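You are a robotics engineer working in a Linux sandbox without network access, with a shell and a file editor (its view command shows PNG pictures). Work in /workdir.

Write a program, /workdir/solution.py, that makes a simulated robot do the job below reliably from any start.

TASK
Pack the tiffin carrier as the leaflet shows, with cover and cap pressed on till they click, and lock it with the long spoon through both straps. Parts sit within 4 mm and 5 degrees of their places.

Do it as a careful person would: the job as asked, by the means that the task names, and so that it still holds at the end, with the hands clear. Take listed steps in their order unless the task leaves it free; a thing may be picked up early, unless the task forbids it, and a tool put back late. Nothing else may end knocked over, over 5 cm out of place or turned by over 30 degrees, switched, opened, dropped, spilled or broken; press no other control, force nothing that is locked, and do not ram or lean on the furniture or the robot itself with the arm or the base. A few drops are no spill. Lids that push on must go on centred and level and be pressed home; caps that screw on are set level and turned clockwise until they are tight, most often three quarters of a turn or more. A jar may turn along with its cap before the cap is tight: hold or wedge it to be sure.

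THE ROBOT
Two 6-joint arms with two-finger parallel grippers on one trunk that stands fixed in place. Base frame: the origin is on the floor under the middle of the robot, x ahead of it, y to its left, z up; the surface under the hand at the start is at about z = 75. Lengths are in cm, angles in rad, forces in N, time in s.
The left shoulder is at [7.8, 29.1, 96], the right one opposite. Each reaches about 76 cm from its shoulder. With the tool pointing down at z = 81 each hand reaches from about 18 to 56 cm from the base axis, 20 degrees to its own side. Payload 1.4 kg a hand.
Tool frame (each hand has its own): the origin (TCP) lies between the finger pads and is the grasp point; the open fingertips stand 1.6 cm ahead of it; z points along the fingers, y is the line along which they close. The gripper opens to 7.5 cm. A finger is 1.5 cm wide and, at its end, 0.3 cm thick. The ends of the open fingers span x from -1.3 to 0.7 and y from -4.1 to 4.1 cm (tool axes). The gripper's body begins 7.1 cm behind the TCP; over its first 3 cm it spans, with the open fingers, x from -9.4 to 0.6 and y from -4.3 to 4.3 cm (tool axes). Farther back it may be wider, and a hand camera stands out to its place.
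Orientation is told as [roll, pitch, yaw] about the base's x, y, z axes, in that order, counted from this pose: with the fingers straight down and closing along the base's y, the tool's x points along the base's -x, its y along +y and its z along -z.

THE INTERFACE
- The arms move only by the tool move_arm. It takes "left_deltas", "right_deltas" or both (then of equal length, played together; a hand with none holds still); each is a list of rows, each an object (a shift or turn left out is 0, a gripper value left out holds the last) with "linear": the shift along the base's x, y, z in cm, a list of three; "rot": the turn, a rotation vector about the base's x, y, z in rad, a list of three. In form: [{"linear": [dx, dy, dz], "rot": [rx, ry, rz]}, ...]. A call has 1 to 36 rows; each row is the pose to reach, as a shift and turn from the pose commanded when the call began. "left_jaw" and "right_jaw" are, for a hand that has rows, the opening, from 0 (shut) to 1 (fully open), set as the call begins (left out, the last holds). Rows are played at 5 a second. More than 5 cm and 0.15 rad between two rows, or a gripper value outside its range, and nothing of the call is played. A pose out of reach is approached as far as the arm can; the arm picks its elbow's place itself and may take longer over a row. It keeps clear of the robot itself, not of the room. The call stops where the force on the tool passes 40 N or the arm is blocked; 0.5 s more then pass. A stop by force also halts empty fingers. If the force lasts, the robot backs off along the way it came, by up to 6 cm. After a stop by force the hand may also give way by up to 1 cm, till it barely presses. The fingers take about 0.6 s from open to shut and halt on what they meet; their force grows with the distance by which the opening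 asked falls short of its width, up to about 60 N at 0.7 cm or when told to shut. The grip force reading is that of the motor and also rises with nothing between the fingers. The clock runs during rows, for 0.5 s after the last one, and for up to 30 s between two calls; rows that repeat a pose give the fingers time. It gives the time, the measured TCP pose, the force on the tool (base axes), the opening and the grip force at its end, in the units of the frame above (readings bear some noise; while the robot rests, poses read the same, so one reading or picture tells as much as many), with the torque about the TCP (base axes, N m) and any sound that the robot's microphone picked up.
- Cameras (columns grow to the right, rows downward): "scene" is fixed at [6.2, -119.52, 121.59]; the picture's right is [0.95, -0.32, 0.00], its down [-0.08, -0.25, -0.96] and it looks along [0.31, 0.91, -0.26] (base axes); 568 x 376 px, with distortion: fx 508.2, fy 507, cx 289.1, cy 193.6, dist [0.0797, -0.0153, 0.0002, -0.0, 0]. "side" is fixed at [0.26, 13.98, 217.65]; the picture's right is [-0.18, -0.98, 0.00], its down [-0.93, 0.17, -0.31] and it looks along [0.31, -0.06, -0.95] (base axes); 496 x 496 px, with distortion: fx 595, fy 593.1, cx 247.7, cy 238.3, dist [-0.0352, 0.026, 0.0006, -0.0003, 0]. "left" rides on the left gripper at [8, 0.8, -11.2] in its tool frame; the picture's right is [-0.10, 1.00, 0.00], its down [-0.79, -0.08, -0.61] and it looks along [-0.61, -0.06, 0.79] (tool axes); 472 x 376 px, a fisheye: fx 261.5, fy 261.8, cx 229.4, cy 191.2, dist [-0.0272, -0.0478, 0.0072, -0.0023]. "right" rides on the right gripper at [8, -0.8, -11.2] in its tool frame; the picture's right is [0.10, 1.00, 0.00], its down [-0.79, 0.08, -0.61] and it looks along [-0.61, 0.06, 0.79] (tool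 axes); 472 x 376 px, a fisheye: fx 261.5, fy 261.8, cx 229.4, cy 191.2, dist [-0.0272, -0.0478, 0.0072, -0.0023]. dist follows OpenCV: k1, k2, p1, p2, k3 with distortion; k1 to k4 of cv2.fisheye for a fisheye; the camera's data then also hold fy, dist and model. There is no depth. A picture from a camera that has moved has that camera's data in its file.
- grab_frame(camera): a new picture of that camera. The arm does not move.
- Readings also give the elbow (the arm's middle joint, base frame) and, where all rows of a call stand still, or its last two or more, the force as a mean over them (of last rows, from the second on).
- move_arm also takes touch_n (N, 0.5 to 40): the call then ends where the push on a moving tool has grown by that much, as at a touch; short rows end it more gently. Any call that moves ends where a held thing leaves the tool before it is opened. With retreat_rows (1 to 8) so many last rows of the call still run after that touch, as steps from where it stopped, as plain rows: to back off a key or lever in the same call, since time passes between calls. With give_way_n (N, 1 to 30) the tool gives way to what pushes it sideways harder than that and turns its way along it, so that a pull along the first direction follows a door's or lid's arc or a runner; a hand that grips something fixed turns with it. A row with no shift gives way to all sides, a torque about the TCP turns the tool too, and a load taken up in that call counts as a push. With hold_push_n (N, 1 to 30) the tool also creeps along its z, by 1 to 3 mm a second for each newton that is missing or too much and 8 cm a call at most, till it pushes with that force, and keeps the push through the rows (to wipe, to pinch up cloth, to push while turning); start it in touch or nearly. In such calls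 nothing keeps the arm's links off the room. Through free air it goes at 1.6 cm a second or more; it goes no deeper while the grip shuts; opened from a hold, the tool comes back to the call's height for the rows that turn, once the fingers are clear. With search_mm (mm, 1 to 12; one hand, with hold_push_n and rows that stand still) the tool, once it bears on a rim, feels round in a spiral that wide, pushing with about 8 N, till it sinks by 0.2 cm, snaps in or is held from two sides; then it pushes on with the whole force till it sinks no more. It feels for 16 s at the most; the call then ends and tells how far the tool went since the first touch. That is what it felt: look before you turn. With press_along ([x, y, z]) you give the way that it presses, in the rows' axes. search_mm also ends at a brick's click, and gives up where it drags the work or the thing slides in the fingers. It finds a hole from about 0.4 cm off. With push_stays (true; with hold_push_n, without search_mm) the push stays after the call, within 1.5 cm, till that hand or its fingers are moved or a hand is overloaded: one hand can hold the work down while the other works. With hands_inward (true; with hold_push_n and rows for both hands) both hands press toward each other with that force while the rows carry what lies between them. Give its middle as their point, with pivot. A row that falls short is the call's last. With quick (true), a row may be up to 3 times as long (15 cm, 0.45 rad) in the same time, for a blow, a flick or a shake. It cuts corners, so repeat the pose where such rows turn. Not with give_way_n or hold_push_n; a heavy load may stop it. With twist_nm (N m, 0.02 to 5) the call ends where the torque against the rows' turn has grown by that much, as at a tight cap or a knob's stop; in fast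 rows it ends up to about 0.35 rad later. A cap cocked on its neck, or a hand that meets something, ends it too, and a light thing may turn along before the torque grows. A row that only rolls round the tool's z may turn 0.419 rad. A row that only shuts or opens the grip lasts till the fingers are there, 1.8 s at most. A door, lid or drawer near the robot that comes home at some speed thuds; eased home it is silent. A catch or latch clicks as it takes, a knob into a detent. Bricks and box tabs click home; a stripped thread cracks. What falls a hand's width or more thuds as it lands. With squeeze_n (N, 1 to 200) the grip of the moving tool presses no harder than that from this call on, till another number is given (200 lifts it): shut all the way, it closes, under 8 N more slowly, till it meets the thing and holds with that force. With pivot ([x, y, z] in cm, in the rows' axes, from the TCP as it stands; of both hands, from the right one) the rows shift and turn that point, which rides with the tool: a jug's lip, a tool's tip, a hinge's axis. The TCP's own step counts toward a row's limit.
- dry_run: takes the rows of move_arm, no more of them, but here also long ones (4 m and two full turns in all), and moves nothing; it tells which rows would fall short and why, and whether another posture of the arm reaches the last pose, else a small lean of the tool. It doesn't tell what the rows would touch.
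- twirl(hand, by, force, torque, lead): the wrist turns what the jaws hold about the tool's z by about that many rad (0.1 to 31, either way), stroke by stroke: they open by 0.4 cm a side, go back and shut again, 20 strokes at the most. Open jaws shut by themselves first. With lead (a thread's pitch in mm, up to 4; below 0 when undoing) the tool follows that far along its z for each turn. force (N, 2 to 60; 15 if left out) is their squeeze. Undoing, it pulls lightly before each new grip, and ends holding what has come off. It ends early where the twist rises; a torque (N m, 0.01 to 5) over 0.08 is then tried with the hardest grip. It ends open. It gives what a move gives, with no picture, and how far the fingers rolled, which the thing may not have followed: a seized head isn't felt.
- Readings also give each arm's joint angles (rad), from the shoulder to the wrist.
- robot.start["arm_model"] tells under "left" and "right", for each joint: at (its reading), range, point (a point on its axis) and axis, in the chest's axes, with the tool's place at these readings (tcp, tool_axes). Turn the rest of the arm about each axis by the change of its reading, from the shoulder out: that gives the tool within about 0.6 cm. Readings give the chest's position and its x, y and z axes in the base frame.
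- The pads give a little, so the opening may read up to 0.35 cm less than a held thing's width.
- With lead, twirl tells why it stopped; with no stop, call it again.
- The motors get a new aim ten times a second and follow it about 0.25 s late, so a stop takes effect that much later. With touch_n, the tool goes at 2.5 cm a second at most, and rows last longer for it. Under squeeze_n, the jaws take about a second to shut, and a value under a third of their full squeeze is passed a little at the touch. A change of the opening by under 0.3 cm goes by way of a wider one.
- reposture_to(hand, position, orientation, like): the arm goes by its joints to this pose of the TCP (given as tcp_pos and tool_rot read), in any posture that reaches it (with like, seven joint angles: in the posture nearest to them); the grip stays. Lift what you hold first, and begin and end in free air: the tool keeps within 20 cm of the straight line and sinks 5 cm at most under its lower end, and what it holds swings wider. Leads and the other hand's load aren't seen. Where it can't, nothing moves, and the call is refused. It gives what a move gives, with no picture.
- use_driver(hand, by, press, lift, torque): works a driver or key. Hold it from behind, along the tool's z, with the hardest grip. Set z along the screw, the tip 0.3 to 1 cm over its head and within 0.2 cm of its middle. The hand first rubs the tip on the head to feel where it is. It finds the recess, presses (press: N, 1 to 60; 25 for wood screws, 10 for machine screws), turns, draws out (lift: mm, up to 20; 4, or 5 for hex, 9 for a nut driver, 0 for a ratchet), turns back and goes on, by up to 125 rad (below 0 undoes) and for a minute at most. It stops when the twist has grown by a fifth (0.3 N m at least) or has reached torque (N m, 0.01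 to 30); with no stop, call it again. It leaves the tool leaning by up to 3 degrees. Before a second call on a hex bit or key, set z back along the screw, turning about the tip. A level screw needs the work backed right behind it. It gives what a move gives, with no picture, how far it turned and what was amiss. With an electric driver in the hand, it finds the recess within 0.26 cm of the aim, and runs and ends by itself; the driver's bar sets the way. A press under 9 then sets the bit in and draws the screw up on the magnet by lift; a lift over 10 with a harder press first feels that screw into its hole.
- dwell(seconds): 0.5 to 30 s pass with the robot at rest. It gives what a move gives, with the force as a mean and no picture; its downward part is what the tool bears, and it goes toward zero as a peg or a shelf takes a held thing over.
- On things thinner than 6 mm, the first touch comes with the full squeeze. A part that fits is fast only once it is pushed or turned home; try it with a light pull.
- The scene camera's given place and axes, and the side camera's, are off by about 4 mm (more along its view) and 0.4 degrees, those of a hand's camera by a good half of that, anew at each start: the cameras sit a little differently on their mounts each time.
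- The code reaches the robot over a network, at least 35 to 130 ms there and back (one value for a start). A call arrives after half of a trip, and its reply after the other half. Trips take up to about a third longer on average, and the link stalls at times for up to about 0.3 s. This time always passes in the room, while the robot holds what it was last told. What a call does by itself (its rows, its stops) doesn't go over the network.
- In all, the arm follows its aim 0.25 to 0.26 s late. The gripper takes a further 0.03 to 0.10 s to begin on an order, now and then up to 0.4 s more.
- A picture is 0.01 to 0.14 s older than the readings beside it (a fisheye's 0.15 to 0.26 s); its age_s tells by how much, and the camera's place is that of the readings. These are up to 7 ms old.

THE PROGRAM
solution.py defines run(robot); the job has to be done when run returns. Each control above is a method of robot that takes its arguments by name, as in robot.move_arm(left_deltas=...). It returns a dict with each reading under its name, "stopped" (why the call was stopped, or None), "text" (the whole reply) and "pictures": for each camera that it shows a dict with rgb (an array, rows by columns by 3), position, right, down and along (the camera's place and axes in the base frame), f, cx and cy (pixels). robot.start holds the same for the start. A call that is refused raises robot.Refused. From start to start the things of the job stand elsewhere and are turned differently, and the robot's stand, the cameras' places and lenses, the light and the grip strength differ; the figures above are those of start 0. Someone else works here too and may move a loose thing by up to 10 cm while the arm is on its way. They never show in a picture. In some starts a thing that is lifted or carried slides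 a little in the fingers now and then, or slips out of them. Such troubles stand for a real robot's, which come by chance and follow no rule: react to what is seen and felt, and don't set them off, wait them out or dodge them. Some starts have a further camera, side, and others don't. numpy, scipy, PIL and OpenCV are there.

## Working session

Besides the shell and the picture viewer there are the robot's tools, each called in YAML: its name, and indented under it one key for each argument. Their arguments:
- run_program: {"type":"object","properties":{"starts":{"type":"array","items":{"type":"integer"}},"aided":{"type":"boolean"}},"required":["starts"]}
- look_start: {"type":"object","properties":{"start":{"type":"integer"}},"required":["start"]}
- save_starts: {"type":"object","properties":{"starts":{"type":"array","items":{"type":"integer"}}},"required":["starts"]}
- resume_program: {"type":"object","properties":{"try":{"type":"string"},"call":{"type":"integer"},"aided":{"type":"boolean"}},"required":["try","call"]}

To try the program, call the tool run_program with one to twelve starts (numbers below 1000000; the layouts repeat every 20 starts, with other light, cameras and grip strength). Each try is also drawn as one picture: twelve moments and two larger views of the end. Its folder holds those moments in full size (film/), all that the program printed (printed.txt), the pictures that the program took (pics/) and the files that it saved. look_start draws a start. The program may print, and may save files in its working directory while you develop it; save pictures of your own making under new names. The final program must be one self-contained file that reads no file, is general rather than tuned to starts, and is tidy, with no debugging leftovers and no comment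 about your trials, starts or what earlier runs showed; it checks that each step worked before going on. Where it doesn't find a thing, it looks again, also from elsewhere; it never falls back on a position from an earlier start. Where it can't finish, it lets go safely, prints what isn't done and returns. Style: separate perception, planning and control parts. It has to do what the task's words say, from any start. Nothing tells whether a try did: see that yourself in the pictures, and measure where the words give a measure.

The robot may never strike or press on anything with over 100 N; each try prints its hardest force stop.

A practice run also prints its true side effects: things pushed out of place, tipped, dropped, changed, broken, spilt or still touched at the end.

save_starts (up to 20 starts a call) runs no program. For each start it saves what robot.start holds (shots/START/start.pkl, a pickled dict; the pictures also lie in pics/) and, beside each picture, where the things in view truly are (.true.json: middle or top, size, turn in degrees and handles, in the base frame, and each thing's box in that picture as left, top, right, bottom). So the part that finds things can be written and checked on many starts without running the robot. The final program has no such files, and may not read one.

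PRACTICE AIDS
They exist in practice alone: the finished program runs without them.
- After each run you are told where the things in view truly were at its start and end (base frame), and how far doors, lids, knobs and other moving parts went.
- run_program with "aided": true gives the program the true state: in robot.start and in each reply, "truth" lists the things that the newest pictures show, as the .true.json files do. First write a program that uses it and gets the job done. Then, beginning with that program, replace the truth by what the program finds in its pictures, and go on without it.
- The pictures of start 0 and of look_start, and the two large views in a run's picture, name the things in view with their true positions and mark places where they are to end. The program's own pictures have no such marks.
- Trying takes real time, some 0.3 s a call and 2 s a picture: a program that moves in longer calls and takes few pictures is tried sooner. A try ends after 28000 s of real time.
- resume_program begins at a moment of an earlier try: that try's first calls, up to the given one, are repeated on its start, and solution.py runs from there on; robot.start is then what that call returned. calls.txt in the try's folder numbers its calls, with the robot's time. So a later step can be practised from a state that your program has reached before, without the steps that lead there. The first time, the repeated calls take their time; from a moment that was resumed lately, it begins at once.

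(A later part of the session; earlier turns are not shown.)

```bash
cd /workdir; cat src/g_find.py
```

```text
# ======================================================================================
# Perception 4: searching whole pictures for a thing, and testing each lead in all views.
# ======================================================================================

def edge_field(rgb, seen, blur, faint=0.05):
    """A picture's edges as complex numbers of doubled direction; a faint one counts half."""
    log = np.log(rgb + 25)
    slope = cv2.Sobel(log, -1, 0, 1, scale=0.25) + 1j * cv2.Sobel(log, -1, 1, 0, scale=0.25)
    doubled = (slope * slope).mean(-1)
    field = doubled / (np.abs(doubled) + faint ** 2) * seen
    return (cv2.GaussianBlur(field.real, (0, 0), blur) + 1j * cv2.GaussianBlur(field.imag, (0, 0), blur)).astype(np.complex64)


class Layer:
    """A picture laid onto a level plane."""

    def __init__(self, picture, camera, z, step, nearer=0.0):
        self.picture, self.step = picture, step
        self.places = np.stack(np.meshgrid(np.arange(14, 74, step), camera[1, 3] + np.arange(-42, 42, step), [z], indexing='ij'), -1)[:, :, 0]
        self.rays = self.places - camera[:3, 3]
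        pixels = picture.project((self.rays - nearer * unit(self.rays * (1, 1, 0))) @ camera[:3, :3])
        self.seen = picture.holds(pixels) & (np.linalg.norm(self.rays, axis=-1) < -3.2 * self.rays[..., 2])
        self.rgb = np.maximum(picture.sample(pixels, picture.smooth), 0)

    def edges(self, blur):
        return edge_field(self.rgb, self.seen, blur)

    def colour(self, patch):
        return (self.picture.resemblance(patch, self.rgb) * self.seen).astype(np.float32)

    def uprights(self):
        """Edges that run toward the point under the camera, as those of upright things do."""
        across = -np.exp(-2j * np.arctan2(self.rays[..., 1], self.rays[..., 0]))
        return cv2.dilate((self.edges(0.7) * across).real.astype(np.float32), np.ones((3, 3)))


def gathered(field, offsets, factors):
    """At each place, the mean of the field at some offsets (in cells) from it."""
    offsets = np.rint(offsets[:, :2]).astype(int)
    pad = np.abs(offsets).max()
    padded, (rows, columns) = np.pad(field, pad), field.shape
    total = sum(f * padded[i:i + rows, j:j + columns] for (i, j), f in zip(offsets + pad, factors))
    return total.real / len(offsets)


def leads_in(picture, camera, name, top, floor, allowed):
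    """The two likeliest poses of a thing, known by its topmost part, at allowed places; in the camera's axes, each with a score."""
    shape, step = SHAPES[top], 0.6 if name in BOARDS else 0.3
    points, normals = shape.sketch
    level = floor + (seat_height(top) - seat_height(name) if top != name else 0)
    layer = Layer(picture, camera, level + points[0, 2], step)
    edges = layer.edges(1.3 if name in BOARDS else 0.7)
    patches = [patch for patch in shape.patches if patch.normals[0, 2] > 0.5]
    colours = [Layer(picture, camera, level + patch.points[0, 2], step).colour(patch) for patch in patches]

    def score_at(yaw):
        R = turn(Z * yaw).T / step
        factors = np.exp(-2j * (np.arctan2(normals[:, 1], normals[:, 0]) + yaw)).astype(np.complex64)
        score = np.maximum(gathered(edges, points @ R, factors), 0)
        for patch, colour in zip(patches, colours):
            score *= gathered(colour, patch.points @ R, itertools.repeat(1))
        return score

    if name == 'frame':
        plate, yaws = cv2.dilate(score_at(0), np.ones((3, 3))), np.arange(0, np.pi, 0.1)
        straps = np.mean([Layer(picture, camera, TABLE + z, step).uprights() for z in np.arange(2, 14, 2.2)], 0)
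        offsets = [turn(Z * yaw)[:, 0] * np.mean(STRAP_FACES) / step for yaw in yaws]
        scores = [plate * np.minimum(gathered(straps, o[None], [1]), gathered(straps, -o[None], [1])) for o in offsets]
    else:
        yaws = np.arange(0, np.pi if name in BOARDS else 2 * np.pi if name == 'spoon' else 0.01, 0.07)
        scores = [score_at(yaw) for yaw in yaws]
    best, headings, leads = np.max(scores, 0) * allowed(layer.places), np.argmax(scores, 0), []
    if name in TINS:
        best *= 0.4 + cv2.blur(Layer(picture, camera, floor + 1.2, step, TIN_RADIUS).colour(shape.patches[-1]), (3, 3))
    for _ in range(2):
        cell = np.unravel_index(np.argmax(best), best.shape)
        place = layer.places[cell]
        leads.append((float(best[cell]), inverse(camera) @ upright((place[0], place[1], floor), yaws[headings[cell]])))
        best[np.linalg.norm(layer.places - place, axis=-1) < (15 if name in BOARDS else 3)] = 0
    return leads


def tumbled_leads(picture, camera, name, middles, attitudes):
    """The likeliest poses of a round part that has its middle at one of some places and one of some attitudes; as above."""
    shape, to_camera, leads = SHAPES[name], inverse(camera), []
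    edges = edge_field(picture.rgb, 1, 1.2, 0.02)
    colours = [picture.resemblance(patch, picture.smooth) for patch in shape.patches]
    middles = apply(to_camera, middles)
    middles = middles[picture.holds(picture.project(middles), 12)]
    cells = np.unique(np.round(unit(middles) / 0.25), axis=0, return_inverse=True)[1].ravel()
    for group in (middles[cells == cell] for cell in np.unique(cells)):
        centre, pixels = group.mean(0), picture.project(group)
        sizes = np.linalg.norm(centre) / np.linalg.norm(group, axis=1)[:, None, None]

        def under(image, relative, points):
            at = pixels[:, None] + sizes * (picture.project(apply(relative, points)) - picture.project(centre))
            return image[tuple(np.clip(np.rint(at[..., 1 - i]).astype(int), 0, image.shape[i] - 1) for i in (0, 1))]
        for attitude in attitudes:
            relative = pose(centre, to_camera[:3, :3] @ attitude) @ pose(-Z * HEIGHTS[name] / 2)
            eye = inverse(relative)[:3, 3]
            outline = shape.edges(eye)[::2]
            along = np.subtract(*(picture.project(apply(relative, outline.points + step * outline.along)) for step in (0.01, 0)))
            turned = -np.exp(-2j * np.arctan2(along[:, 0], along[:, 1])) * outline.weight
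            score = np.maximum((under(edges, relative, outline.points) @ turned).real, 0) / (outline.weight.sum() + 8)
            facing = [patch.facing(eye) for patch in shape.patches]
            score *= np.min([under(colour, relative, patch.points[seen]).mean(1) for colour, patch, seen
                             in zip(colours, shape.patches, facing) if seen.any()], 0)
            leads.append((float(score.max()), shifted(relative, group[np.argmax(score)] - centre)))
    fits = [(fit_shape(picture, shape, relative, spread_of(0.2, 0.2, 0.08, 0.001)), relative) for _, relative in foremost(leads, 20)]
    leads = [(fit.share() * min(1.0, picture.likeness(shape, fit.relative) / 0.4), relative) for fit, relative in fits if fit]
    return [(score, relative @ side) for score, relative in foremost(leads, 2) for side in (np.eye(4), overturn(name))]


def foremost(leads, count):
    return sorted(leads, key=lambda lead: -lead[0])[:count]


def attitudes_at(*tilts):
    """Turns that tip the upright axis by these angles, toward all sides."""
    return [turn(tilt * side) for tilt in tilts for side in ring(1, 0, max(1, round(16 * np.sin(tilt))))]


GOOD, LIKELY, SURE = 0.55, 0.15, 0.55


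def agreement(fit):
    """From 0 to 1: how well a fit's edges agree with the picture and its pose with what was expected."""
    return 0.0 if fit is None else fit.share() * min(1.0, 25 / (fit.surprise + 1e-9))


def quality(fit):
    """The same, counting the colours too."""
    return 0.0 if fit is None else agreement(fit) * min(1.0, fit.likeness / 0.4)


def take_in(world, view, name, least):
    """Fits a thing where it is expected and accepts the fit if it agrees well enough."""
    fit = world.fit(view, name)
    if agreement(fit) > least:
        world.accept(view, name, fit)
    return fit


def hollowness(picture, relative, hidden):
    """For a cap that faces the camera in this pose: above zero if it shows the inner rim and the dark inner wall of its hollow side."""
    eye, out = inverse(relative)[:3, 3], ring(1, 0, 32)
    spokes = apply(relative, out[out @ unit(eye * (1, 1, 0)) < 0.3, None] * np.linspace(1.0, 2.0, 11)[:, None] + Z * CAP_HEIGHT)
    pixels = picture.project(spokes)
    seen = (picture.holds(pixels) & ~hidden(spokes.reshape(-1, 3)).reshape(spokes.shape[:2])).all(1)
    light = np.log(np.maximum(picture.sample(pixels)[..., 0], 0) + 12)
    shade = np.minimum(light[:, :3].mean(1, keepdims=True), np.maximum.accumulate(light[:, ::-1], 1)[:, ::-1]) - light
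    wall = min(np.median(shade[seen, 3:].max(1)) / 0.04 - 1, 2.5) * seen.mean() if seen.any() else 0.0
    fit = fit_shape(picture, SHAPES['cap'], relative @ overturn('cap'), spread_of(0.1, 0.1, 0.03, 0.001), hidden)
    rim = (fit.share(EARS) - 0.44) * np.sum(fit.scan.edges.group == EARS) / 7 if fit and np.linalg.norm(eye) < 32 else 0.0
    return wall + rim


def right_way_round(world, views):
    """How much the views speak for the cap lying as it is thought to."""
    world, votes = world.copy(), 0.0
    for view in views:
        world.assume(view.postures)
        fit = world.fit(view, 'cap')
        facing = unit(inverse(fit.relative)[:3, 3])[2] if agreement(fit) > GOOD else 0.0
        if abs(facing) > 0.45:
            relative = fit.relative if facing > 0 else fit.relative @ overturn('cap')
            votes -= facing * hollowness(view.picture, relative, world.hider(view.hand, 'cap'))
    return votes


class Finder:
    MOST_LEADS = 10

    def __init__(self, world):
        self.world = world

    def find(self, name, views, near=None, least=LIKELY):
        """Takes over the result of a search if enough speaks for it; tells whether so."""
        evidence, found = self.search(name, views, near)
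        if evidence > least:
            self.world.adopt(found)
        return evidence > least

    def search(self, name, views, near=None, dropped=False, seen=0):
        """Searches the views, beyond some already seen, for a thing, if need be only around a place.
        Returns the evidence that all views give for the best find, and the world with it."""
        world, best, most, explained = self.world, None, 0.0, []
        top = world.topmost(name) if name in world.local else name
        inside = dropped and self.in_carrier(name, world.pose(name)[:3, 3], 7)
        leads = self._leads(views[seen:], leads_in, [(name, top, *ground) for ground in self._grounds(name, near, inside)])
        if dropped and name in ROLLING:
            leads += self._leads(views[seen:], tumbled_leads, [(name, *lair) for lair in self._lairs(name, near, inside)])
        for view, relative in leads:
            if sum(self._same(trial, name, view, relative) for trial in explained) >= 2:
                continue
            trial = world.copy()
            evidence = self._test(trial, name, top, view, relative, views)
            if evidence > 0.5:
                explained.append(trial)
            if evidence > most and (name in world.local or name != 'spoon' or trial.over_boards(spines(name, trial.pose(name)[None])).min() > 2):
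                best, most = trial, evidence
        if best is not None:
            if dropped and name == 'cap' and right_way_round(best, views) < 0:
                best.revise(name, overturn(name))
            best.settle(name)
            best.assume(self.world.postures)
        return most, best

    def _leads(self, views, search, cases):
        world, leads = self.world.copy(), []
        for view, case in itertools.product(views, cases):
            world.assume(view.postures)
            leads += [(score, view, relative) for score, relative in search(view.picture, world.camera(view.hand), *case) if score > 0.02]
        return [lead[1:] for lead in foremost(leads, self.MOST_LEADS)]

    def in_carrier(self, name, places, margin=0):
        """Whether a part at each place would be in or on the carrier, which has to be ready for it."""
        world = self.world
        ready = name in SEATS and all(world.parent.get(part) == SEATS[part][0] for part in ORDER[:ORDER.index(name)])
        reach = 8 if name == 'spoon' else 4.5 if name in ROLLING else 3
        return ready & (np.linalg.norm(places[..., :2] - world.pose('frame')[:2, 3], axis=-1) < reach + margin)

    def _grounds(self, name, near, inside):
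        """The heights at which a thing may stand, each with a test of the places where it may."""
        floors = [0 if name in BOARDS else SPOON_REST if name == 'spoon' else BOARD / 2] + [0.75] * (name == 'spoon' and near is not None)
        grounds = [(TABLE + floor, functools.partial(self._allowed, name, near)) for floor in floors]
        if inside:
            seat = self.world.pose('frame')[2, 3] + seat_height(name)
            highest = STRAP_TOP - TIN_EARS[0] - seat_height(name) if name in TINS else 0 if name == 'spoon' else 2
            grounds += [(seat + rise, functools.partial(self.in_carrier, name)) for rise in np.arange(0, highest + 1, 2)]
        return grounds

    def _lairs(self, name, near, inside):
        """Where the middle of a part may be that lies on its side, on its head, or anyhow in the top tin; each with those attitudes."""
        world, frame = self.world, self.world.pose('frame')[:3, 3]
        places = corners(np.arange(18, 74, 0.4), np.arange(-64, 64, 0.4), (TABLE,))
        places = places[np.linalg.norm(places - frame, axis=1) > PLATE_RADIUS]
        if near is not None:
            places = places[np.linalg.norm(places[:, :2] - near[:2], axis=1) < 22]
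        places[:, 2] += BOARD * (world.over_boards(places) > 0)
        lairs = [(places + Z * RADII[name], attitudes_at(np.pi / 2)), (places + Z * HEIGHTS[name] / 2, attitudes_at(np.pi))]
        if inside:
            places = frame + corners(*[np.arange(-4, 4.1, 0.35)] * 2, seat_height('bread') + np.arange(1.0, 5.1, 0.6))
            lairs.append((places[self.in_carrier(name, places)], attitudes_at(*np.arange(1, 9) * np.pi / 8)))
        return lairs

    def _allowed(self, name, near, places):
        world = self.world
        allowed = np.ones(places.shape[:-1], bool)
        for other in world.local:
            rivals = (other in BOARDS) == (name in BOARDS) if near is None else name == 'frame' and other in EARED
            if rivals and other not in ('spoon', name) and world.parent[other] is None:
                allowed &= np.linalg.norm(places[..., :2] - world.pose(other)[:2, 3], axis=-1) > RADII.get(other, 15)
        if name in BOARDS:
            return allowed
        if near is not None:
            return (np.linalg.norm(places[..., :2] - near[:2], axis=-1) < 20) & (world.beyond_boards(places) < 7)
        return allowed & (world.over_boards(places) > 2 if name == 'spoon' and name not in world.local else world.beyond_boards(places) < 4.5)

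    @staticmethod
    def _same(trial, name, view, relative):
        trial.assume(view.postures)
        apart = trial.camera(view.hand) @ relative - trial.pose(name)
        return np.linalg.norm(apart[:2, 3]) < 3.5 and np.linalg.norm(apart[:3, 2]) < 0.5

    def _test(self, trial, name, top, view, relative, views):
        """Takes a lead for true and sums up how much the views speak for or against it."""
        trial.assume(view.postures)
        place = trial.camera(view.hand) @ relative
        trial.put(name, place, self._doubt(trial, name, place))
        trial.tell(view.hand, name, inverse(trial.pose(view.hand)) @ place, (0.9, 0.9, 1.5, 1, 1, 0.15))
        if name in EARED or name == 'frame':
            self._turn_to_ears(trial, name, view)
        elif tilt_of(place) > 0.2:
            trial.settle(name)
        evidence = 0.0
        for other in sorted(views, key=lambda v: np.linalg.norm(v.picture.given[:3, 3] - place[:3, 3]) * (v is not view)):
            trial.assume(other.postures)
            for part in dict.fromkeys((top, name)):
                fit = trial.fit(other, part)
                if quality(fit) > GOOD:
                    trial.accept(other, part, fit)
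                elif other is view and part == top:
                    return 0.0
                if fit is not None:
                    merit = 2 * (quality(fit) - 0.72) if name == 'spoon' else quality(fit) - 0.48
                    evidence += merit * min(2 if name in ROLLING else 1, fit.scan.weight.sum() / 40)
        return evidence

    @staticmethod
    def _doubt(world, name, place):
        rest = world.rest_pose(name, place)
        if tilt_of(place) > 0.2:
            return spread_of(10, 10, 0.25, 0.001)
        if name in BOARDS:
            return spread_of(10, 0.02, 0.001, 1)
        if name == 'spoon':
            return spread_of(10, 0.05, 0.005, 1) if abs(place[2, 3] - TABLE - SPOON_REST) < 0.1 else spread_of(10, 0.5, 0.08, 1)
        level = rest is not None and abs(rest[2, 3] - place[2, 3]) < 0.6
        return spread_of(10, 0.5 if place[2, 3] < TABLE + 1 else 0.9, 0.02 if level else 0.2, 0.001 if name in ROUND else 1)

    @staticmethod
    def _turn_to_ears(trial, name, view):
        fit = trial.fit(view, name)
        if fit is None:
            return
        hidden, spread = trial.hider(view.hand, name), spread_of(0.1, 0.1, 0.015, 0.12)
        fits = [fit_shape(view.picture, SHAPES[name], fit.relative @ upright((0, 0, 0), yaw), spread, hidden)
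                for yaw in np.arange(12) * np.pi / 12]
        best = max(filter(None, fits), key=lambda f: f.share() + f.share(EARS), default=fit)
        trial.revise(name, upright((0, 0, 0), yaw_of(inverse(trial.pose(name)) @ trial.camera(view.hand) @ best.relative)))
```

```bash
cd /workdir; cat src/d_fit.py src/f_world.py
```

```text
# ======================================================================================
# Perception 2: pictures, and fitting a shape's edges to a picture.
# ======================================================================================

def colour_levels(rgb):
    """How much each pixel is of each named colour; axis -1 follows ANY, DARK, ORANGE and so on."""
    log = np.log(np.maximum(rgb, 0) + 12.0)
    r, g, b = log[..., 0], log[..., 1], log[..., 2]
    return np.stack([0 * r, -(r + g) / 2, r - 0.6 * g - 0.4 * b, g - r, b - r, r - g, 1.6 * g - 0.6 * r - b, r - b], -1)


class Picture:
    """A picture of a hand's fisheye camera."""

    def __init__(self, camera, data):
        self.camera = camera
        self.raw = np.asarray(data['rgb'], np.float32)
        self.rgb = cv2.GaussianBlur(self.raw, (0, 0), 0.55)
        self.smooth = cv2.GaussianBlur(self.raw, (0, 0), 1.0)
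        self.focal = np.array([data['f'], data.get('fy', data['f'])], float)
        self.centre = np.array([data['cx'], data['cy']], float)
        self.dist = np.append(np.asarray(data.get('dist', []), float), np.zeros(4))
        u, _, v = np.linalg.svd(np.array([data['right'], data['down'], data['along']], float).T)
        self.given = pose(data['position'], u @ v)
        grain = np.linalg.norm(self.rgb[:, 2:] - self.rgb[:, :-2], axis=-1)[self.rgb[:, 1:-1].min(-1) > 40]
        self.noise = max(0.4, 0.3 * float(np.percentile(grain, 35))) if grain.size else 1.0
        self.white = self._white()

    def _white(self):
        """The log colour of the pale things in view; the gripper's grey body, at the bottom, tells the colour cast."""
        body = np.log(self.raw[-76:-4, 190:270].mean((0, 1)) + 12)
        cast = 0.85 * (body - body.mean())
        logs = np.log(self.rgb[:230:3, ::3].reshape(-1, 3) + 12)
        pale = (np.ptp(logs - cast, axis=1) < 0.28) & (logs.mean(1) > np.log(102)) & (logs.max(1) < np.log(262))
        return np.median(logs[pale], 0) if pale.sum() > 200 else cast + np.float32(np.log(165))

    def project(self, points):
        k, r = self.dist, np.hypot(points[..., 0], points[..., 1]) + 1e-9
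        angle = np.minimum(np.arctan2(r, points[..., 2]), 1.25)
        t = angle * angle
        scale = angle * (1 + t * (k[0] + t * (k[1] + t * (k[2] + t * k[3])))) / r
        return points[..., :2] * scale[..., None] * self.focal + self.centre

    def holds(self, pixels, margin=4):
        height, width = self.rgb.shape[:2]
        inside = (pixels > margin).all(-1) & (pixels[..., 0] < width - 1 - margin) & (pixels[..., 1] < height - 1 - margin)
        return inside & (np.linalg.norm((pixels - self.centre) / self.focal, axis=-1) < 0.915 - margin / self.focal[0])

    def sample(self, pixels, image=None):
        image = self.rgb if image is None else image
        flat = np.ascontiguousarray(pixels.reshape(pixels.shape[0], -1, 2), np.float32)
        values = cv2.remap(image, flat, None, cv2.INTER_CUBIC, borderMode=cv2.BORDER_REPLICATE)
        return values.reshape(pixels.shape[:-1] + image.shape[2:])

    def resemblance(self, patch, rgb):
        """How like a patch some of its colours are; a red or blue at the top of the scale may be stronger than it shows."""
        r, g, b = np.moveaxis(np.log(np.maximum(rgb, 0) + 12) - self.white, -1, 0)
        cut = (rgb > 248) & (rgb[..., 1:2] < 248)
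        r = np.where(cut[..., 0], np.maximum(r, g + patch.mean[0]), r)
        b = np.where(cut[..., 2], np.maximum(b, g - patch.mean[1]), b)
        return patch.likeness(np.stack([r - g, g - b, np.max([r, g, b], 0)], -1))

    def likeness(self, shape, relative, hidden=None):
        """How well the colours agree with the shape's, in its least agreeing patch that is in sight."""
        eye, likeness = inverse(relative)[:3, 3], 1.0
        for patch in shape.patches:
            at = apply(relative, patch.points)
            pixels = self.project(at)
            seen = patch.facing(eye) & self.holds(pixels) & ~shape.hides(patch.points, eye)
            if hidden is not None:
                seen &= ~hidden(at)
            if seen.sum() >= 6:
                likeness = min(likeness, float(self.resemblance(patch, self.sample(pixels[seen][None])).mean()))
        return likeness


class Scan:
    """The edges that a picture shows across each edge point of a shape, within some pixels (coarser ones close by)."""
    STEP, KEPT, CLUTTER, FINEST = 0.5, 5, 0.12, 17.0

    def __init__(self, picture, edges, relative, reach):
        at = apply(relative, edges.points)
        pixels = picture.project(at)
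        slope = np.stack([(picture.project(at + 0.01 * axis) - pixels) / 0.01 for axis in relative[:3, :3].T], -1)
        tangent = np.einsum('nij,nj->ni', slope, edges.along)
        scale = np.linalg.norm(slope, axis=(1, 2)) / np.sqrt(2)
        usable = picture.holds(pixels) & (np.linalg.norm(tangent, axis=1) > 0.22 * scale)
        self.edges, self.pixels, slope = edges[usable], pixels[usable], slope[usable]
        self.count = len(self.edges)
        if self.count < 6:
            self.count = 0
            return
        tangent = unit(tangent[usable])
        normal = tangent[:, ::-1] * (1, -1)
        pull = np.einsum('nij,ni->nj', slope, normal)
        side = np.where((pull * self.edges.outward).sum(1) < 0, -1.0, 1.0)[:, None]
        coarse = np.maximum(scale[usable] / self.FINEST, 1)[:, None]
        self.normal, pull = normal * side * coarse, pull * side / coarse
        self.jacobian = np.hstack([pull, np.cross(self.edges.points, pull)])
        self.weight = self.edges.weight * min(1.0, float(np.median(scale[usable])) / 9.0)
        self._find(picture, tangent, reach)

    def _find(self, picture, tangent, reach):
        offsets = np.arange(-reach - 2.5, reach + 2.6, self.STEP)
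        lines = self.pixels[:, None] + offsets[None, :, None] * self.normal[:, None]
        profile = sum(picture.sample(lines + t * tangent[:, None]) for t in (-1.3, 0, 1.3)) / 3
        size = np.linalg.norm(profile[:, 5:-3] - profile[:, 3:-5], axis=-1)
        levels = np.take_along_axis(colour_levels(profile), self.edges.colour[:, None, None], -1)[..., 0]
        drop = levels[:, 1:-7] - levels[:, 7:-1]
        fitting = np.where(self.edges.colour[:, None] == ANY, 1.0, np.clip(drop / 0.12, 0, 1))
        left, middle, right = size[:, :-2], size[:, 1:-1], size[:, 2:]
        ratio = (middle / (2.2 * picture.noise)) ** 3
        contrast = middle / (profile[:, 5:-5].mean(-1) + 25)
        strength = ratio / (1 + ratio) * contrast / (contrast + 0.05) * fitting[:, 1:-1]
        strength = np.where((middle >= left) & (middle > right), strength, 0)
        place = offsets[5:-5] + self.STEP * 0.5 * (left - right) / np.minimum(left - 2 * middle + right, -1e-6)
        best = np.argsort(-strength, axis=1)[:, :max(self.KEPT, int(reach * 0.6))]
        self.strength = np.take_along_axis(strength, best, 1)
        self.place = np.where(self.strength > 0, np.take_along_axis(place, best, 1), 99.0)

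    def match(self, shifts, width):
        """For shifts (..., points): the support that each found edge gives each point."""
        return self.strength * np.exp(-0.5 * ((shifts[..., None] - self.place) / width) ** 2)

    def score(self, support):
        return (np.log1p(support.sum(-1) / self.CLUTTER) * self.weight).sum(-1)

    def climb(self, twists, mean, stiffness, widths):
        """Moves each trial twist uphill; returns the twists, their scores and their information."""
        for width in widths:
            support = self.match(twists @ self.jacobian.T, width)
            total = support.sum(-1)
            target = (support * self.place).sum(-1) / (total + 1e-12)
            trust = TRUST * self.weight * total / (total + self.CLUTTER) / width ** 2
            information = (self.jacobian.T * trust[:, None]) @ self.jacobian
            force = (trust * target) @ self.jacobian + stiffness @ mean
            twists = np.linalg.solve(information + stiffness, force[..., None])[..., 0]
        off = twists - mean
        scores = TRUST * self.score(self.match(twists @ self.jacobian.T, widths[-1])) - 0.5 * ((off @ stiffness) * off).sum(1)
        return twists, scores, information

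    def promising(self, mean, spread, reach, rng, count):
        """The best of many twists drawn from the prior."""
        draws = rng.standard_normal((2500, 6)) * rng.uniform(0.4, 1.3, (2500, 1))
        twists = mean + draws @ np.linalg.cholesky(spread + 1e-12 * np.eye(6)).T
        grid = np.arange(-reach - 4, reach + 4.1, self.STEP)
        table = np.log1p(self.match(grid[:, None] + np.zeros(self.count), 1.0 + reach / 16).sum(-1) / self.CLUTTER) * self.weight
        index = np.clip(np.rint((twists @ self.jacobian.T - grid[0]) / self.STEP), 0, len(grid) - 1).astype(int)
        scores = TRUST * table[index, np.arange(self.count)].sum(1) - 0.25 * (draws ** 2).sum(1)
        return np.vstack([mean, twists[np.argsort(-scores)[:count]]])


TRUST = 0.5


class Fit:
    """A shape's pose in a camera's axes, what the picture tells of it, and how well its edges agree."""

    def __init__(self, relative, information, scan, twist, score):
        self.relative, self.information, self.scan, self.score = relative, information, scan, score
        self.hits = np.minimum(scan.match(scan.jacobian @ twist, 0.75).max(-1) / 0.55, 1)
        self.count = scan.count

    def share(self, group=None):
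        chosen = np.ones(self.count, bool) if group is None else self.scan.edges.group == group
        weight = self.scan.edges.weight[chosen]
        return float((self.hits[chosen] * weight).sum() / (weight.sum() + 2.0))


def fit_shape(picture, shape, expected, spread, hidden=None):
    """Finds the shape near its expected pose; spread is the covariance of a twist of that pose."""
    def scan_at(relative, reach):
        edges = shape.edges(inverse(relative)[:3, 3])
        if hidden is not None:
            edges = edges[~hidden(apply(relative, edges.points))]
        return Scan(picture, edges, relative, reach)

    stiffness = np.linalg.inv(spread + 1e-10 * np.eye(6))
    scan = scan_at(expected, 3)
    if not scan.count:
        return None
    sway = np.sqrt(((scan.jacobian @ spread) * scan.jacobian).sum(1))
    reach = int(np.clip(2.8 * np.percentile(sway, 85) + 2, 3, 26))
    rng = np.random.default_rng(0)
    relative = expected
    for reach, count in ([(reach, 24), (6, 8)] if reach > 8 else [(reach, 12)]) + [(3, 0)]:
        scan = scan_at(relative, reach)
        if not scan.count:
            return None
        mean = twist_between(relative, expected)
        if count == 0:
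            trials, widths = np.zeros((1, 6)), (0.8, 0.6, 0.5, 0.5, 0.5)
        elif relative is expected:
            trials, widths = scan.promising(mean, spread, reach, rng, count), (2.2, 1.8, 1.4, 1.1, 0.9, 0.7, 0.7)[reach < 6:]
        else:
            near = np.linalg.inv(stiffness + scan.jacobian.T @ scan.jacobian / (scan.count * 1.5))
            trials, widths = scan.promising(np.zeros(6), near, reach, rng, count), (1.4, 1.1, 0.9, 0.7, 0.7)
        twists, scores, information = scan.climb(trials, mean, stiffness, widths)
        best = int(np.argmax(scores))
        relative = twisted(relative, twists[best])
    return Fit(relative, information[best], scan, twists[best], float(scores[best]))


# ======================================================================================
# Perception 3: one Kalman filter for the arms' hidden errors and the poses of all things.
# ======================================================================================

HANDS = ('left', 'right')


def spread_of(shift, rise, tilt, yaw):
    return np.diag(np.square([shift, shift, rise, tilt, tilt, yaw]))


class Posture:
    """What an arm reads at one moment, and the side from which each joint came."""

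    def __init__(self, joints, side, opening, load=0.0):
        self.joints, self.side, self.opening, self.load = np.array(joints), np.array(side), opening, load


class View:
    """A hand camera's picture with the postures of both arms."""

    def __init__(self, picture, postures):
        self.picture, self.hand, self.postures = picture, picture.camera, postures


class World:
    """Poses are kept in the axes of a parent: the room (None), a hand or another thing."""
    OFFSET, SAG, PLAY, DRIFT, MOUNT, BASE = (slice(6 * i, 6 * i + 6) for i in range(6))
    ERRORS = np.array([[0, 0, 0, 0, 0, 0], [0, 0.8, 1.0, 1.8, 4, 0], [-2.6, -1.0, -0.6, -0.4, -1.4, -0.4],
                       [0, 0, 0, 0, 0, 0], [0, 0, 0, -3, 0, 0], [0, 0, 0, 0, -15, 0]]).ravel() * 1e-3
    DOUBTS = np.array([[10, 10, 10, 35, 30, 42], [0, 0.7, 0.8, 2.5, 2.5, 2.5], [0.5, 0.5, 0.5, 0.6, 0.6, 0.6],
                       [0.8, 0.8, 1, 1.3, 1.3, 1.3], [170, 170, 200, 4, 4, 4], [1100, 800, 500, 5, 7, 0]]).ravel() * 1e-3
    FLOOR = spread_of(0.025, 0.04, 0.005, 0.004)

    def __init__(self, kinematics, mounts, postures):
        self.kinematics, self.mounts, self.postures = kinematics, mounts, dict(postures)
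        self.errors = {hand: self.ERRORS.copy() for hand in HANDS}
        self.index = {hand: slice(36 * i, 36 * i + 36) for i, hand in enumerate(HANDS)}
        self.index.update({name: slice(72 + 6 * i, 78 + 6 * i) for i, name in enumerate(SHAPES)})
        self.spread = np.diag(np.concatenate([self.DOUBTS, self.DOUBTS, np.zeros(6 * len(SHAPES))]) ** 2)
        self.local, self.parent = {}, {}
        for hand in HANDS:
            ahead = pose(kinematics[hand].base + (32, 0, -11), TOOL_DOWN)
            self.postures[hand] = Posture(kinematics[hand].solve(ahead), np.zeros(6), 0)
            self.tell(None, hand, ahead, (0.4, 0.4, 0.4, 1, 1, 1))
        self.postures = dict(postures)

    def copy(self):
        other = copy.copy(self)
        other.postures = dict(self.postures)
        other.errors = {hand: errors.copy() for hand, errors in self.errors.items()}
        other.spread, other.local, other.parent = self.spread.copy(), dict(self.local), dict(self.parent)
        return other

    def adopt(self, other):
        self.__dict__.update(other.__dict__)

    def assume(self, postures):
        """The arms are now in these postures; the unexplained part of their errors fades with the way gone."""
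        for hand, posture in postures.items():
            way = np.linalg.norm(posture.joints - self.postures[hand].joints)
            kept = np.exp(-way / 0.4 - (0.08 if way > 1e-4 else 0))
            drift = np.arange(len(self.spread))[self.index[hand]][self.DRIFT]
            self.errors[hand][self.DRIFT] *= kept
            self.spread[drift] *= kept
            self.spread[:, drift] *= kept
            self.spread[drift, drift] += (1 - kept ** 2) * self.DOUBTS[self.DRIFT] ** 2
            self.postures[hand] = posture

    def _causes(self, hand, posture):
        torques = self.kinematics[hand].weight_torques(posture.joints, posture.load)
        return np.hstack([np.eye(6), np.diag(torques), np.diag(posture.side), np.eye(6)])

    def joint_error(self, hand, posture=None):
        return self._causes(hand, posture or self.postures[hand]) @ self.errors[hand][:24]

    def true_joints(self, hand):
        return self.postures[hand].joints + self.joint_error(hand)

    def mount(self, hand):
        return twisted(self.mounts[hand], self.errors[hand][self.MOUNT])

    def stand(self, hand):
        """Carries poses from the axes of the arm's own model into the room."""
        foot = pose(self.kinematics[hand].base)
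        return twisted(foot, self.errors[hand][self.BASE]) @ inverse(foot)

    def pose(self, name):
        """The pose in the room of a thing or a hand."""
        if name is None:
            return np.eye(4)
        if name in HANDS:
            return self.stand(name) @ self.kinematics[name].tool(self.true_joints(name))
        return self.pose(self.parent[name]) @ self.local[name]

    def camera(self, hand):
        return self.pose(hand) @ self.mount(hand)

    def _slope(self, name):
        """How the twist of a pose follows from the filter's unknowns."""
        if name in self.local:
            slope = adjoint(inverse(self.local[name])) @ self._slope(self.parent[name])
            slope[:, self.index[name]] += np.eye(6)
            return slope
        slope = np.zeros((6, len(self.spread)))
        if name is not None:
            arm, joints, own = self.kinematics[name], self.true_joints(name), slope[:, self.index[name]]
            own[:, :24] = arm.jacobian(joints) @ self._causes(name, self.postures[name])
            own[:, self.BASE] = adjoint(inverse(arm.tool(joints)) @ pose(arm.base))
        return slope

    def _between(self, base, name):
        relative = inverse(self.pose(base)) @ self.pose(name)
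        return relative, self._slope(name) - adjoint(inverse(relative)) @ self._slope(base)

    def between(self, base, name):
        """A thing's pose in the axes of another, with its covariance."""
        relative, slope = self._between(base, name)
        return relative, slope @ self.spread @ slope.T

    def _from_camera(self, hand, name):
        relative, slope = self._between(hand, name)
        relative = inverse(self.mount(hand)) @ relative
        slope[:, self.index[hand]][:, self.MOUNT] -= adjoint(inverse(relative))
        return relative, slope

    def put(self, name, local, spread, parent=None):
        """Starts a thing afresh."""
        index = self.index[name]
        self.spread[index] = self.spread[:, index] = 0
        self.spread[index, index] = spread
        self.local[name], self.parent[name] = local, parent

    def revise(self, name, change):
        """Changes a thing's estimate by a pose in its own axes, for another that looks much the same."""
        lever, index = adjoint(inverse(change)), self.index[name]
        self.local[name] = self.local[name] @ change
        self.spread[index] = lever @ self.spread[index]
        self.spread[:, index] = self.spread[:, index] @ lever.T

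    def over_boards(self, points):
        """How far inside the nearest board's edge each point is."""
        inside = np.full(np.shape(points)[:-1], -np.inf)
        for board in BOARDS:
            if board in self.local:
                off = np.abs(apply(inverse(self.local[board]), points)[..., :2]) - BOARD_HALF
                inside = np.maximum(inside, -np.linalg.norm(np.maximum(off, 0), axis=-1) - np.minimum(off.max(-1), 0))
        return inside

    def board_corners(self):
        return np.array([apply(self.local[board], SHAPES[board].solids[0].points) for board in BOARDS])

    def beyond_boards(self, points):
        """How far each point is beyond the far edges of the boards."""
        ends = self.board_corners()
        order = np.argsort(ends[:, :, 1].mean(1))
        return points[..., 0] - np.interp(points[..., 1], ends[order, :, 1].mean(1), ends[order, :, 0].max(1))

    def before_boards(self, points):
        """How far each point is short of the boards' near edge, where the table soon ends."""
        return self.board_corners()[..., 0].min() - points[..., 0]

    def rest_pose(self, name, place):
        """How a thing would rest here; None where it may lean on a board's edge."""
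        inside = self.over_boards(apply(place, X[None] * ([[-8], [7]] if name == 'spoon' else 0)))
        level = upright((*place[:2, 3], TABLE + BOARD * (inside.min() > 1.0)), yaw_of(place))
        if name in BOARDS or (name == 'frame' and inside.min() <= 1.0):
            return upright((*place[:2, 3], TABLE), yaw_of(place))
        if name == 'spoon' and place[2, 3] > TABLE + SPOON_REST - 0.45:
            return upright((*place[:2, 3], TABLE + SPOON_REST), yaw_of(place))
        if inside.min() <= 1.0 and inside.max() >= -RADII[name] - 0.7:
            return None
        return level @ SPOON_LYING if name == 'spoon' else level

    def settle(self, name):
        """Takes in that a thing rests on the table or a board, a cap or pot perhaps on its side or head, unless it plainly does not."""
        place, spread = self.between(None, name)
        rest, quarters = self.rest_pose(name, place), round(2 * tilt_of(place) / np.pi) * (name in ROLLING)
        if rest is None:
            lowest = place[2, 3] + min(0, HEIGHTS.get(name, 0) * place[2, 2]) - RADII[name] * np.sin(tilt_of(place))
            if name != 'spoon' and lowest < TABLE + BOARD + 1:
                floor = TABLE + BOARD * (self.over_boards(place[:3, 3]) > 0)
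                self.tell(None, name, shifted(place, Z * (floor - lowest)), (9, 9, 0.25, 9, 9, 9), place[:3, :3].T)
            return
        askew = quarters * np.pi / 2 - tilt_of(place)
        if quarters:
            tipped = turn(askew * unit(np.cross(Z, place[:3, 2]))) @ place[:3, :3]
            rest = pose(rest[:3, 3] + Z * (RADII[name], HEIGHTS[name])[quarters - 1], tipped)
        up = place[2, :3]
        if -1.5 < place[2, 3] - rest[2, 3] < 0.1 + 3 * np.sqrt(up @ spread[:3, :3] @ up) and abs(askew) < (0.25 if quarters else 0.15):
            doubt = 0.11 if name == 'spoon' and rest[2, 3] < TABLE + BOARD + 0.5 else 0.03
            self.tell(None, name, rest, (9, 9, doubt, doubt / 10, doubt / 10, 9), place[:3, :3].T)

    def lower(self, name, doubt):
        """A thing has dropped onto what is below it, within this many cm of straight down."""
        place = upright((*self.pose(name)[:2, 3], TABLE), yaw_of(self.pose(name)))
        rest = self.rest_pose(name, place)
        self.put(name, place if rest is None else rest, spread_of(doubt, doubt / 3, doubt / 10, doubt / 5))

    def sink_spoon(self):
        """The spoon, let go of in the slots, has sunk onto their floors."""
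        local = self.local['spoon']
        self.put('spoon', upright((*local[:2, 3], SLOT[0] + 0.13), yaw_of(local)), spread_of(0.18, 0.06, 0.012, 0.02), 'frame')

    def topmost(self, name):
        """The highest of the parts that stand on a thing, or the thing itself."""
        return max([name] + [self.topmost(child) for child in self.children(name) if child != 'spoon'], key=lambda part: self.pose(part)[2, 3])

    def children(self, name):
        return [child for child, parent in self.parent.items() if parent == name]

    def held(self):
        return [name for name, parent in self.parent.items() if parent in HANDS]

    def attach(self, name, parent):
        """From now on the thing rides with this parent."""
        relative, slope = self._between(parent, name)
        change = np.eye(len(self.spread))
        change[self.index[name]] = slope
        self.spread = change @ self.spread @ change.T
        self.local[name], self.parent[name] = relative, parent

    def shake(self, name, size):
        """The thing may have slid or rocked by about this many cm, in the fingers or on what it stands on."""
        if self.parent[name] in HANDS:
            lever = adjoint(inverse(self.local[name]))
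            spread = lever @ spread_of(size, size, size / 4, size / 4) @ lever.T
        else:
            spread = spread_of(size, size / 3, size / 12, size / 5)
        self.spread[self.index[name], self.index[name]] += spread

    def _correct(self, slope, pull, shrink):
        cross = self.spread @ slope.T
        step = cross @ pull
        self.spread -= cross @ shrink @ cross.T
        self.spread = (self.spread + self.spread.T) / 2
        for hand in HANDS:
            self.errors[hand] += step[self.index[hand]]
        for name in self.local:
            self.local[name] = twisted(self.local[name], step[self.index[name]])

    def tell(self, base, name, relative, doubts, axes=np.eye(3)):
        """Takes in that a thing has this pose in the axes of another, with a doubt for its shift along and its turn about each of some axes."""
        expected, slope = self._between(base, name)
        noise = adjoint(pose(0 * Z, axes)) * doubts
        shrink = np.linalg.inv(slope @ self.spread @ slope.T + noise @ noise.T)
        self._correct(slope, shrink @ twist_between(expected, relative), shrink)

    def hider(self, hand, but=None):
        """Tells which points, in the camera's axes, lie behind a gripper or a thing."""
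        camera = self.camera(hand)
        blockers = [(Shape([], hand_solids(self.postures[h].opening)[:7 if h == hand else None]), self.pose(h)) for h in HANDS]
        blockers += [(SHAPES[name], self.pose(name)) for name in self.local if name != but and name not in BOARDS]

        def hidden(points):
            behind = np.zeros(len(points), bool)
            for shape, place in blockers:
                seen_from = inverse(place) @ camera
                behind |= shape.hides(apply(seen_from, points), seen_from[:3, 3], margin=0.2)
            return behind
        return hidden

    def fit(self, view, name):
        """Fits a thing where the filter expects it; None if too little of it would be in sight."""
        expected, slope = self._from_camera(view.hand, name)
        margin = -250 if name in BOARDS else -70
        if expected[2, 3] < 0 or not view.picture.holds(view.picture.project(expected[:3, 3]), margin):
            return None
        spread = slope @ self.spread @ slope.T + self.FLOOR
        hidden = self.hider(view.hand, name)
        fit = fit_shape(view.picture, SHAPES[name], expected, spread, hidden)
        if fit is None or fit.count < 20:
            return None
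        off = twist_between(expected, fit.relative)
        fit.surprise = float(off @ np.linalg.solve(spread, off))
        fit.likeness = view.picture.likeness(SHAPES[name], fit.relative, hidden)
        return fit

    def accept(self, view, name, fit):
        expected, slope = self._from_camera(view.hand, name)
        spread = slope @ self.spread @ slope.T + self.FLOOR
        pull = np.linalg.solve(spread, twist_between(expected, fit.relative))
        self._correct(slope, pull, np.linalg.solve(np.eye(6) + fit.information @ spread, fit.information))
```

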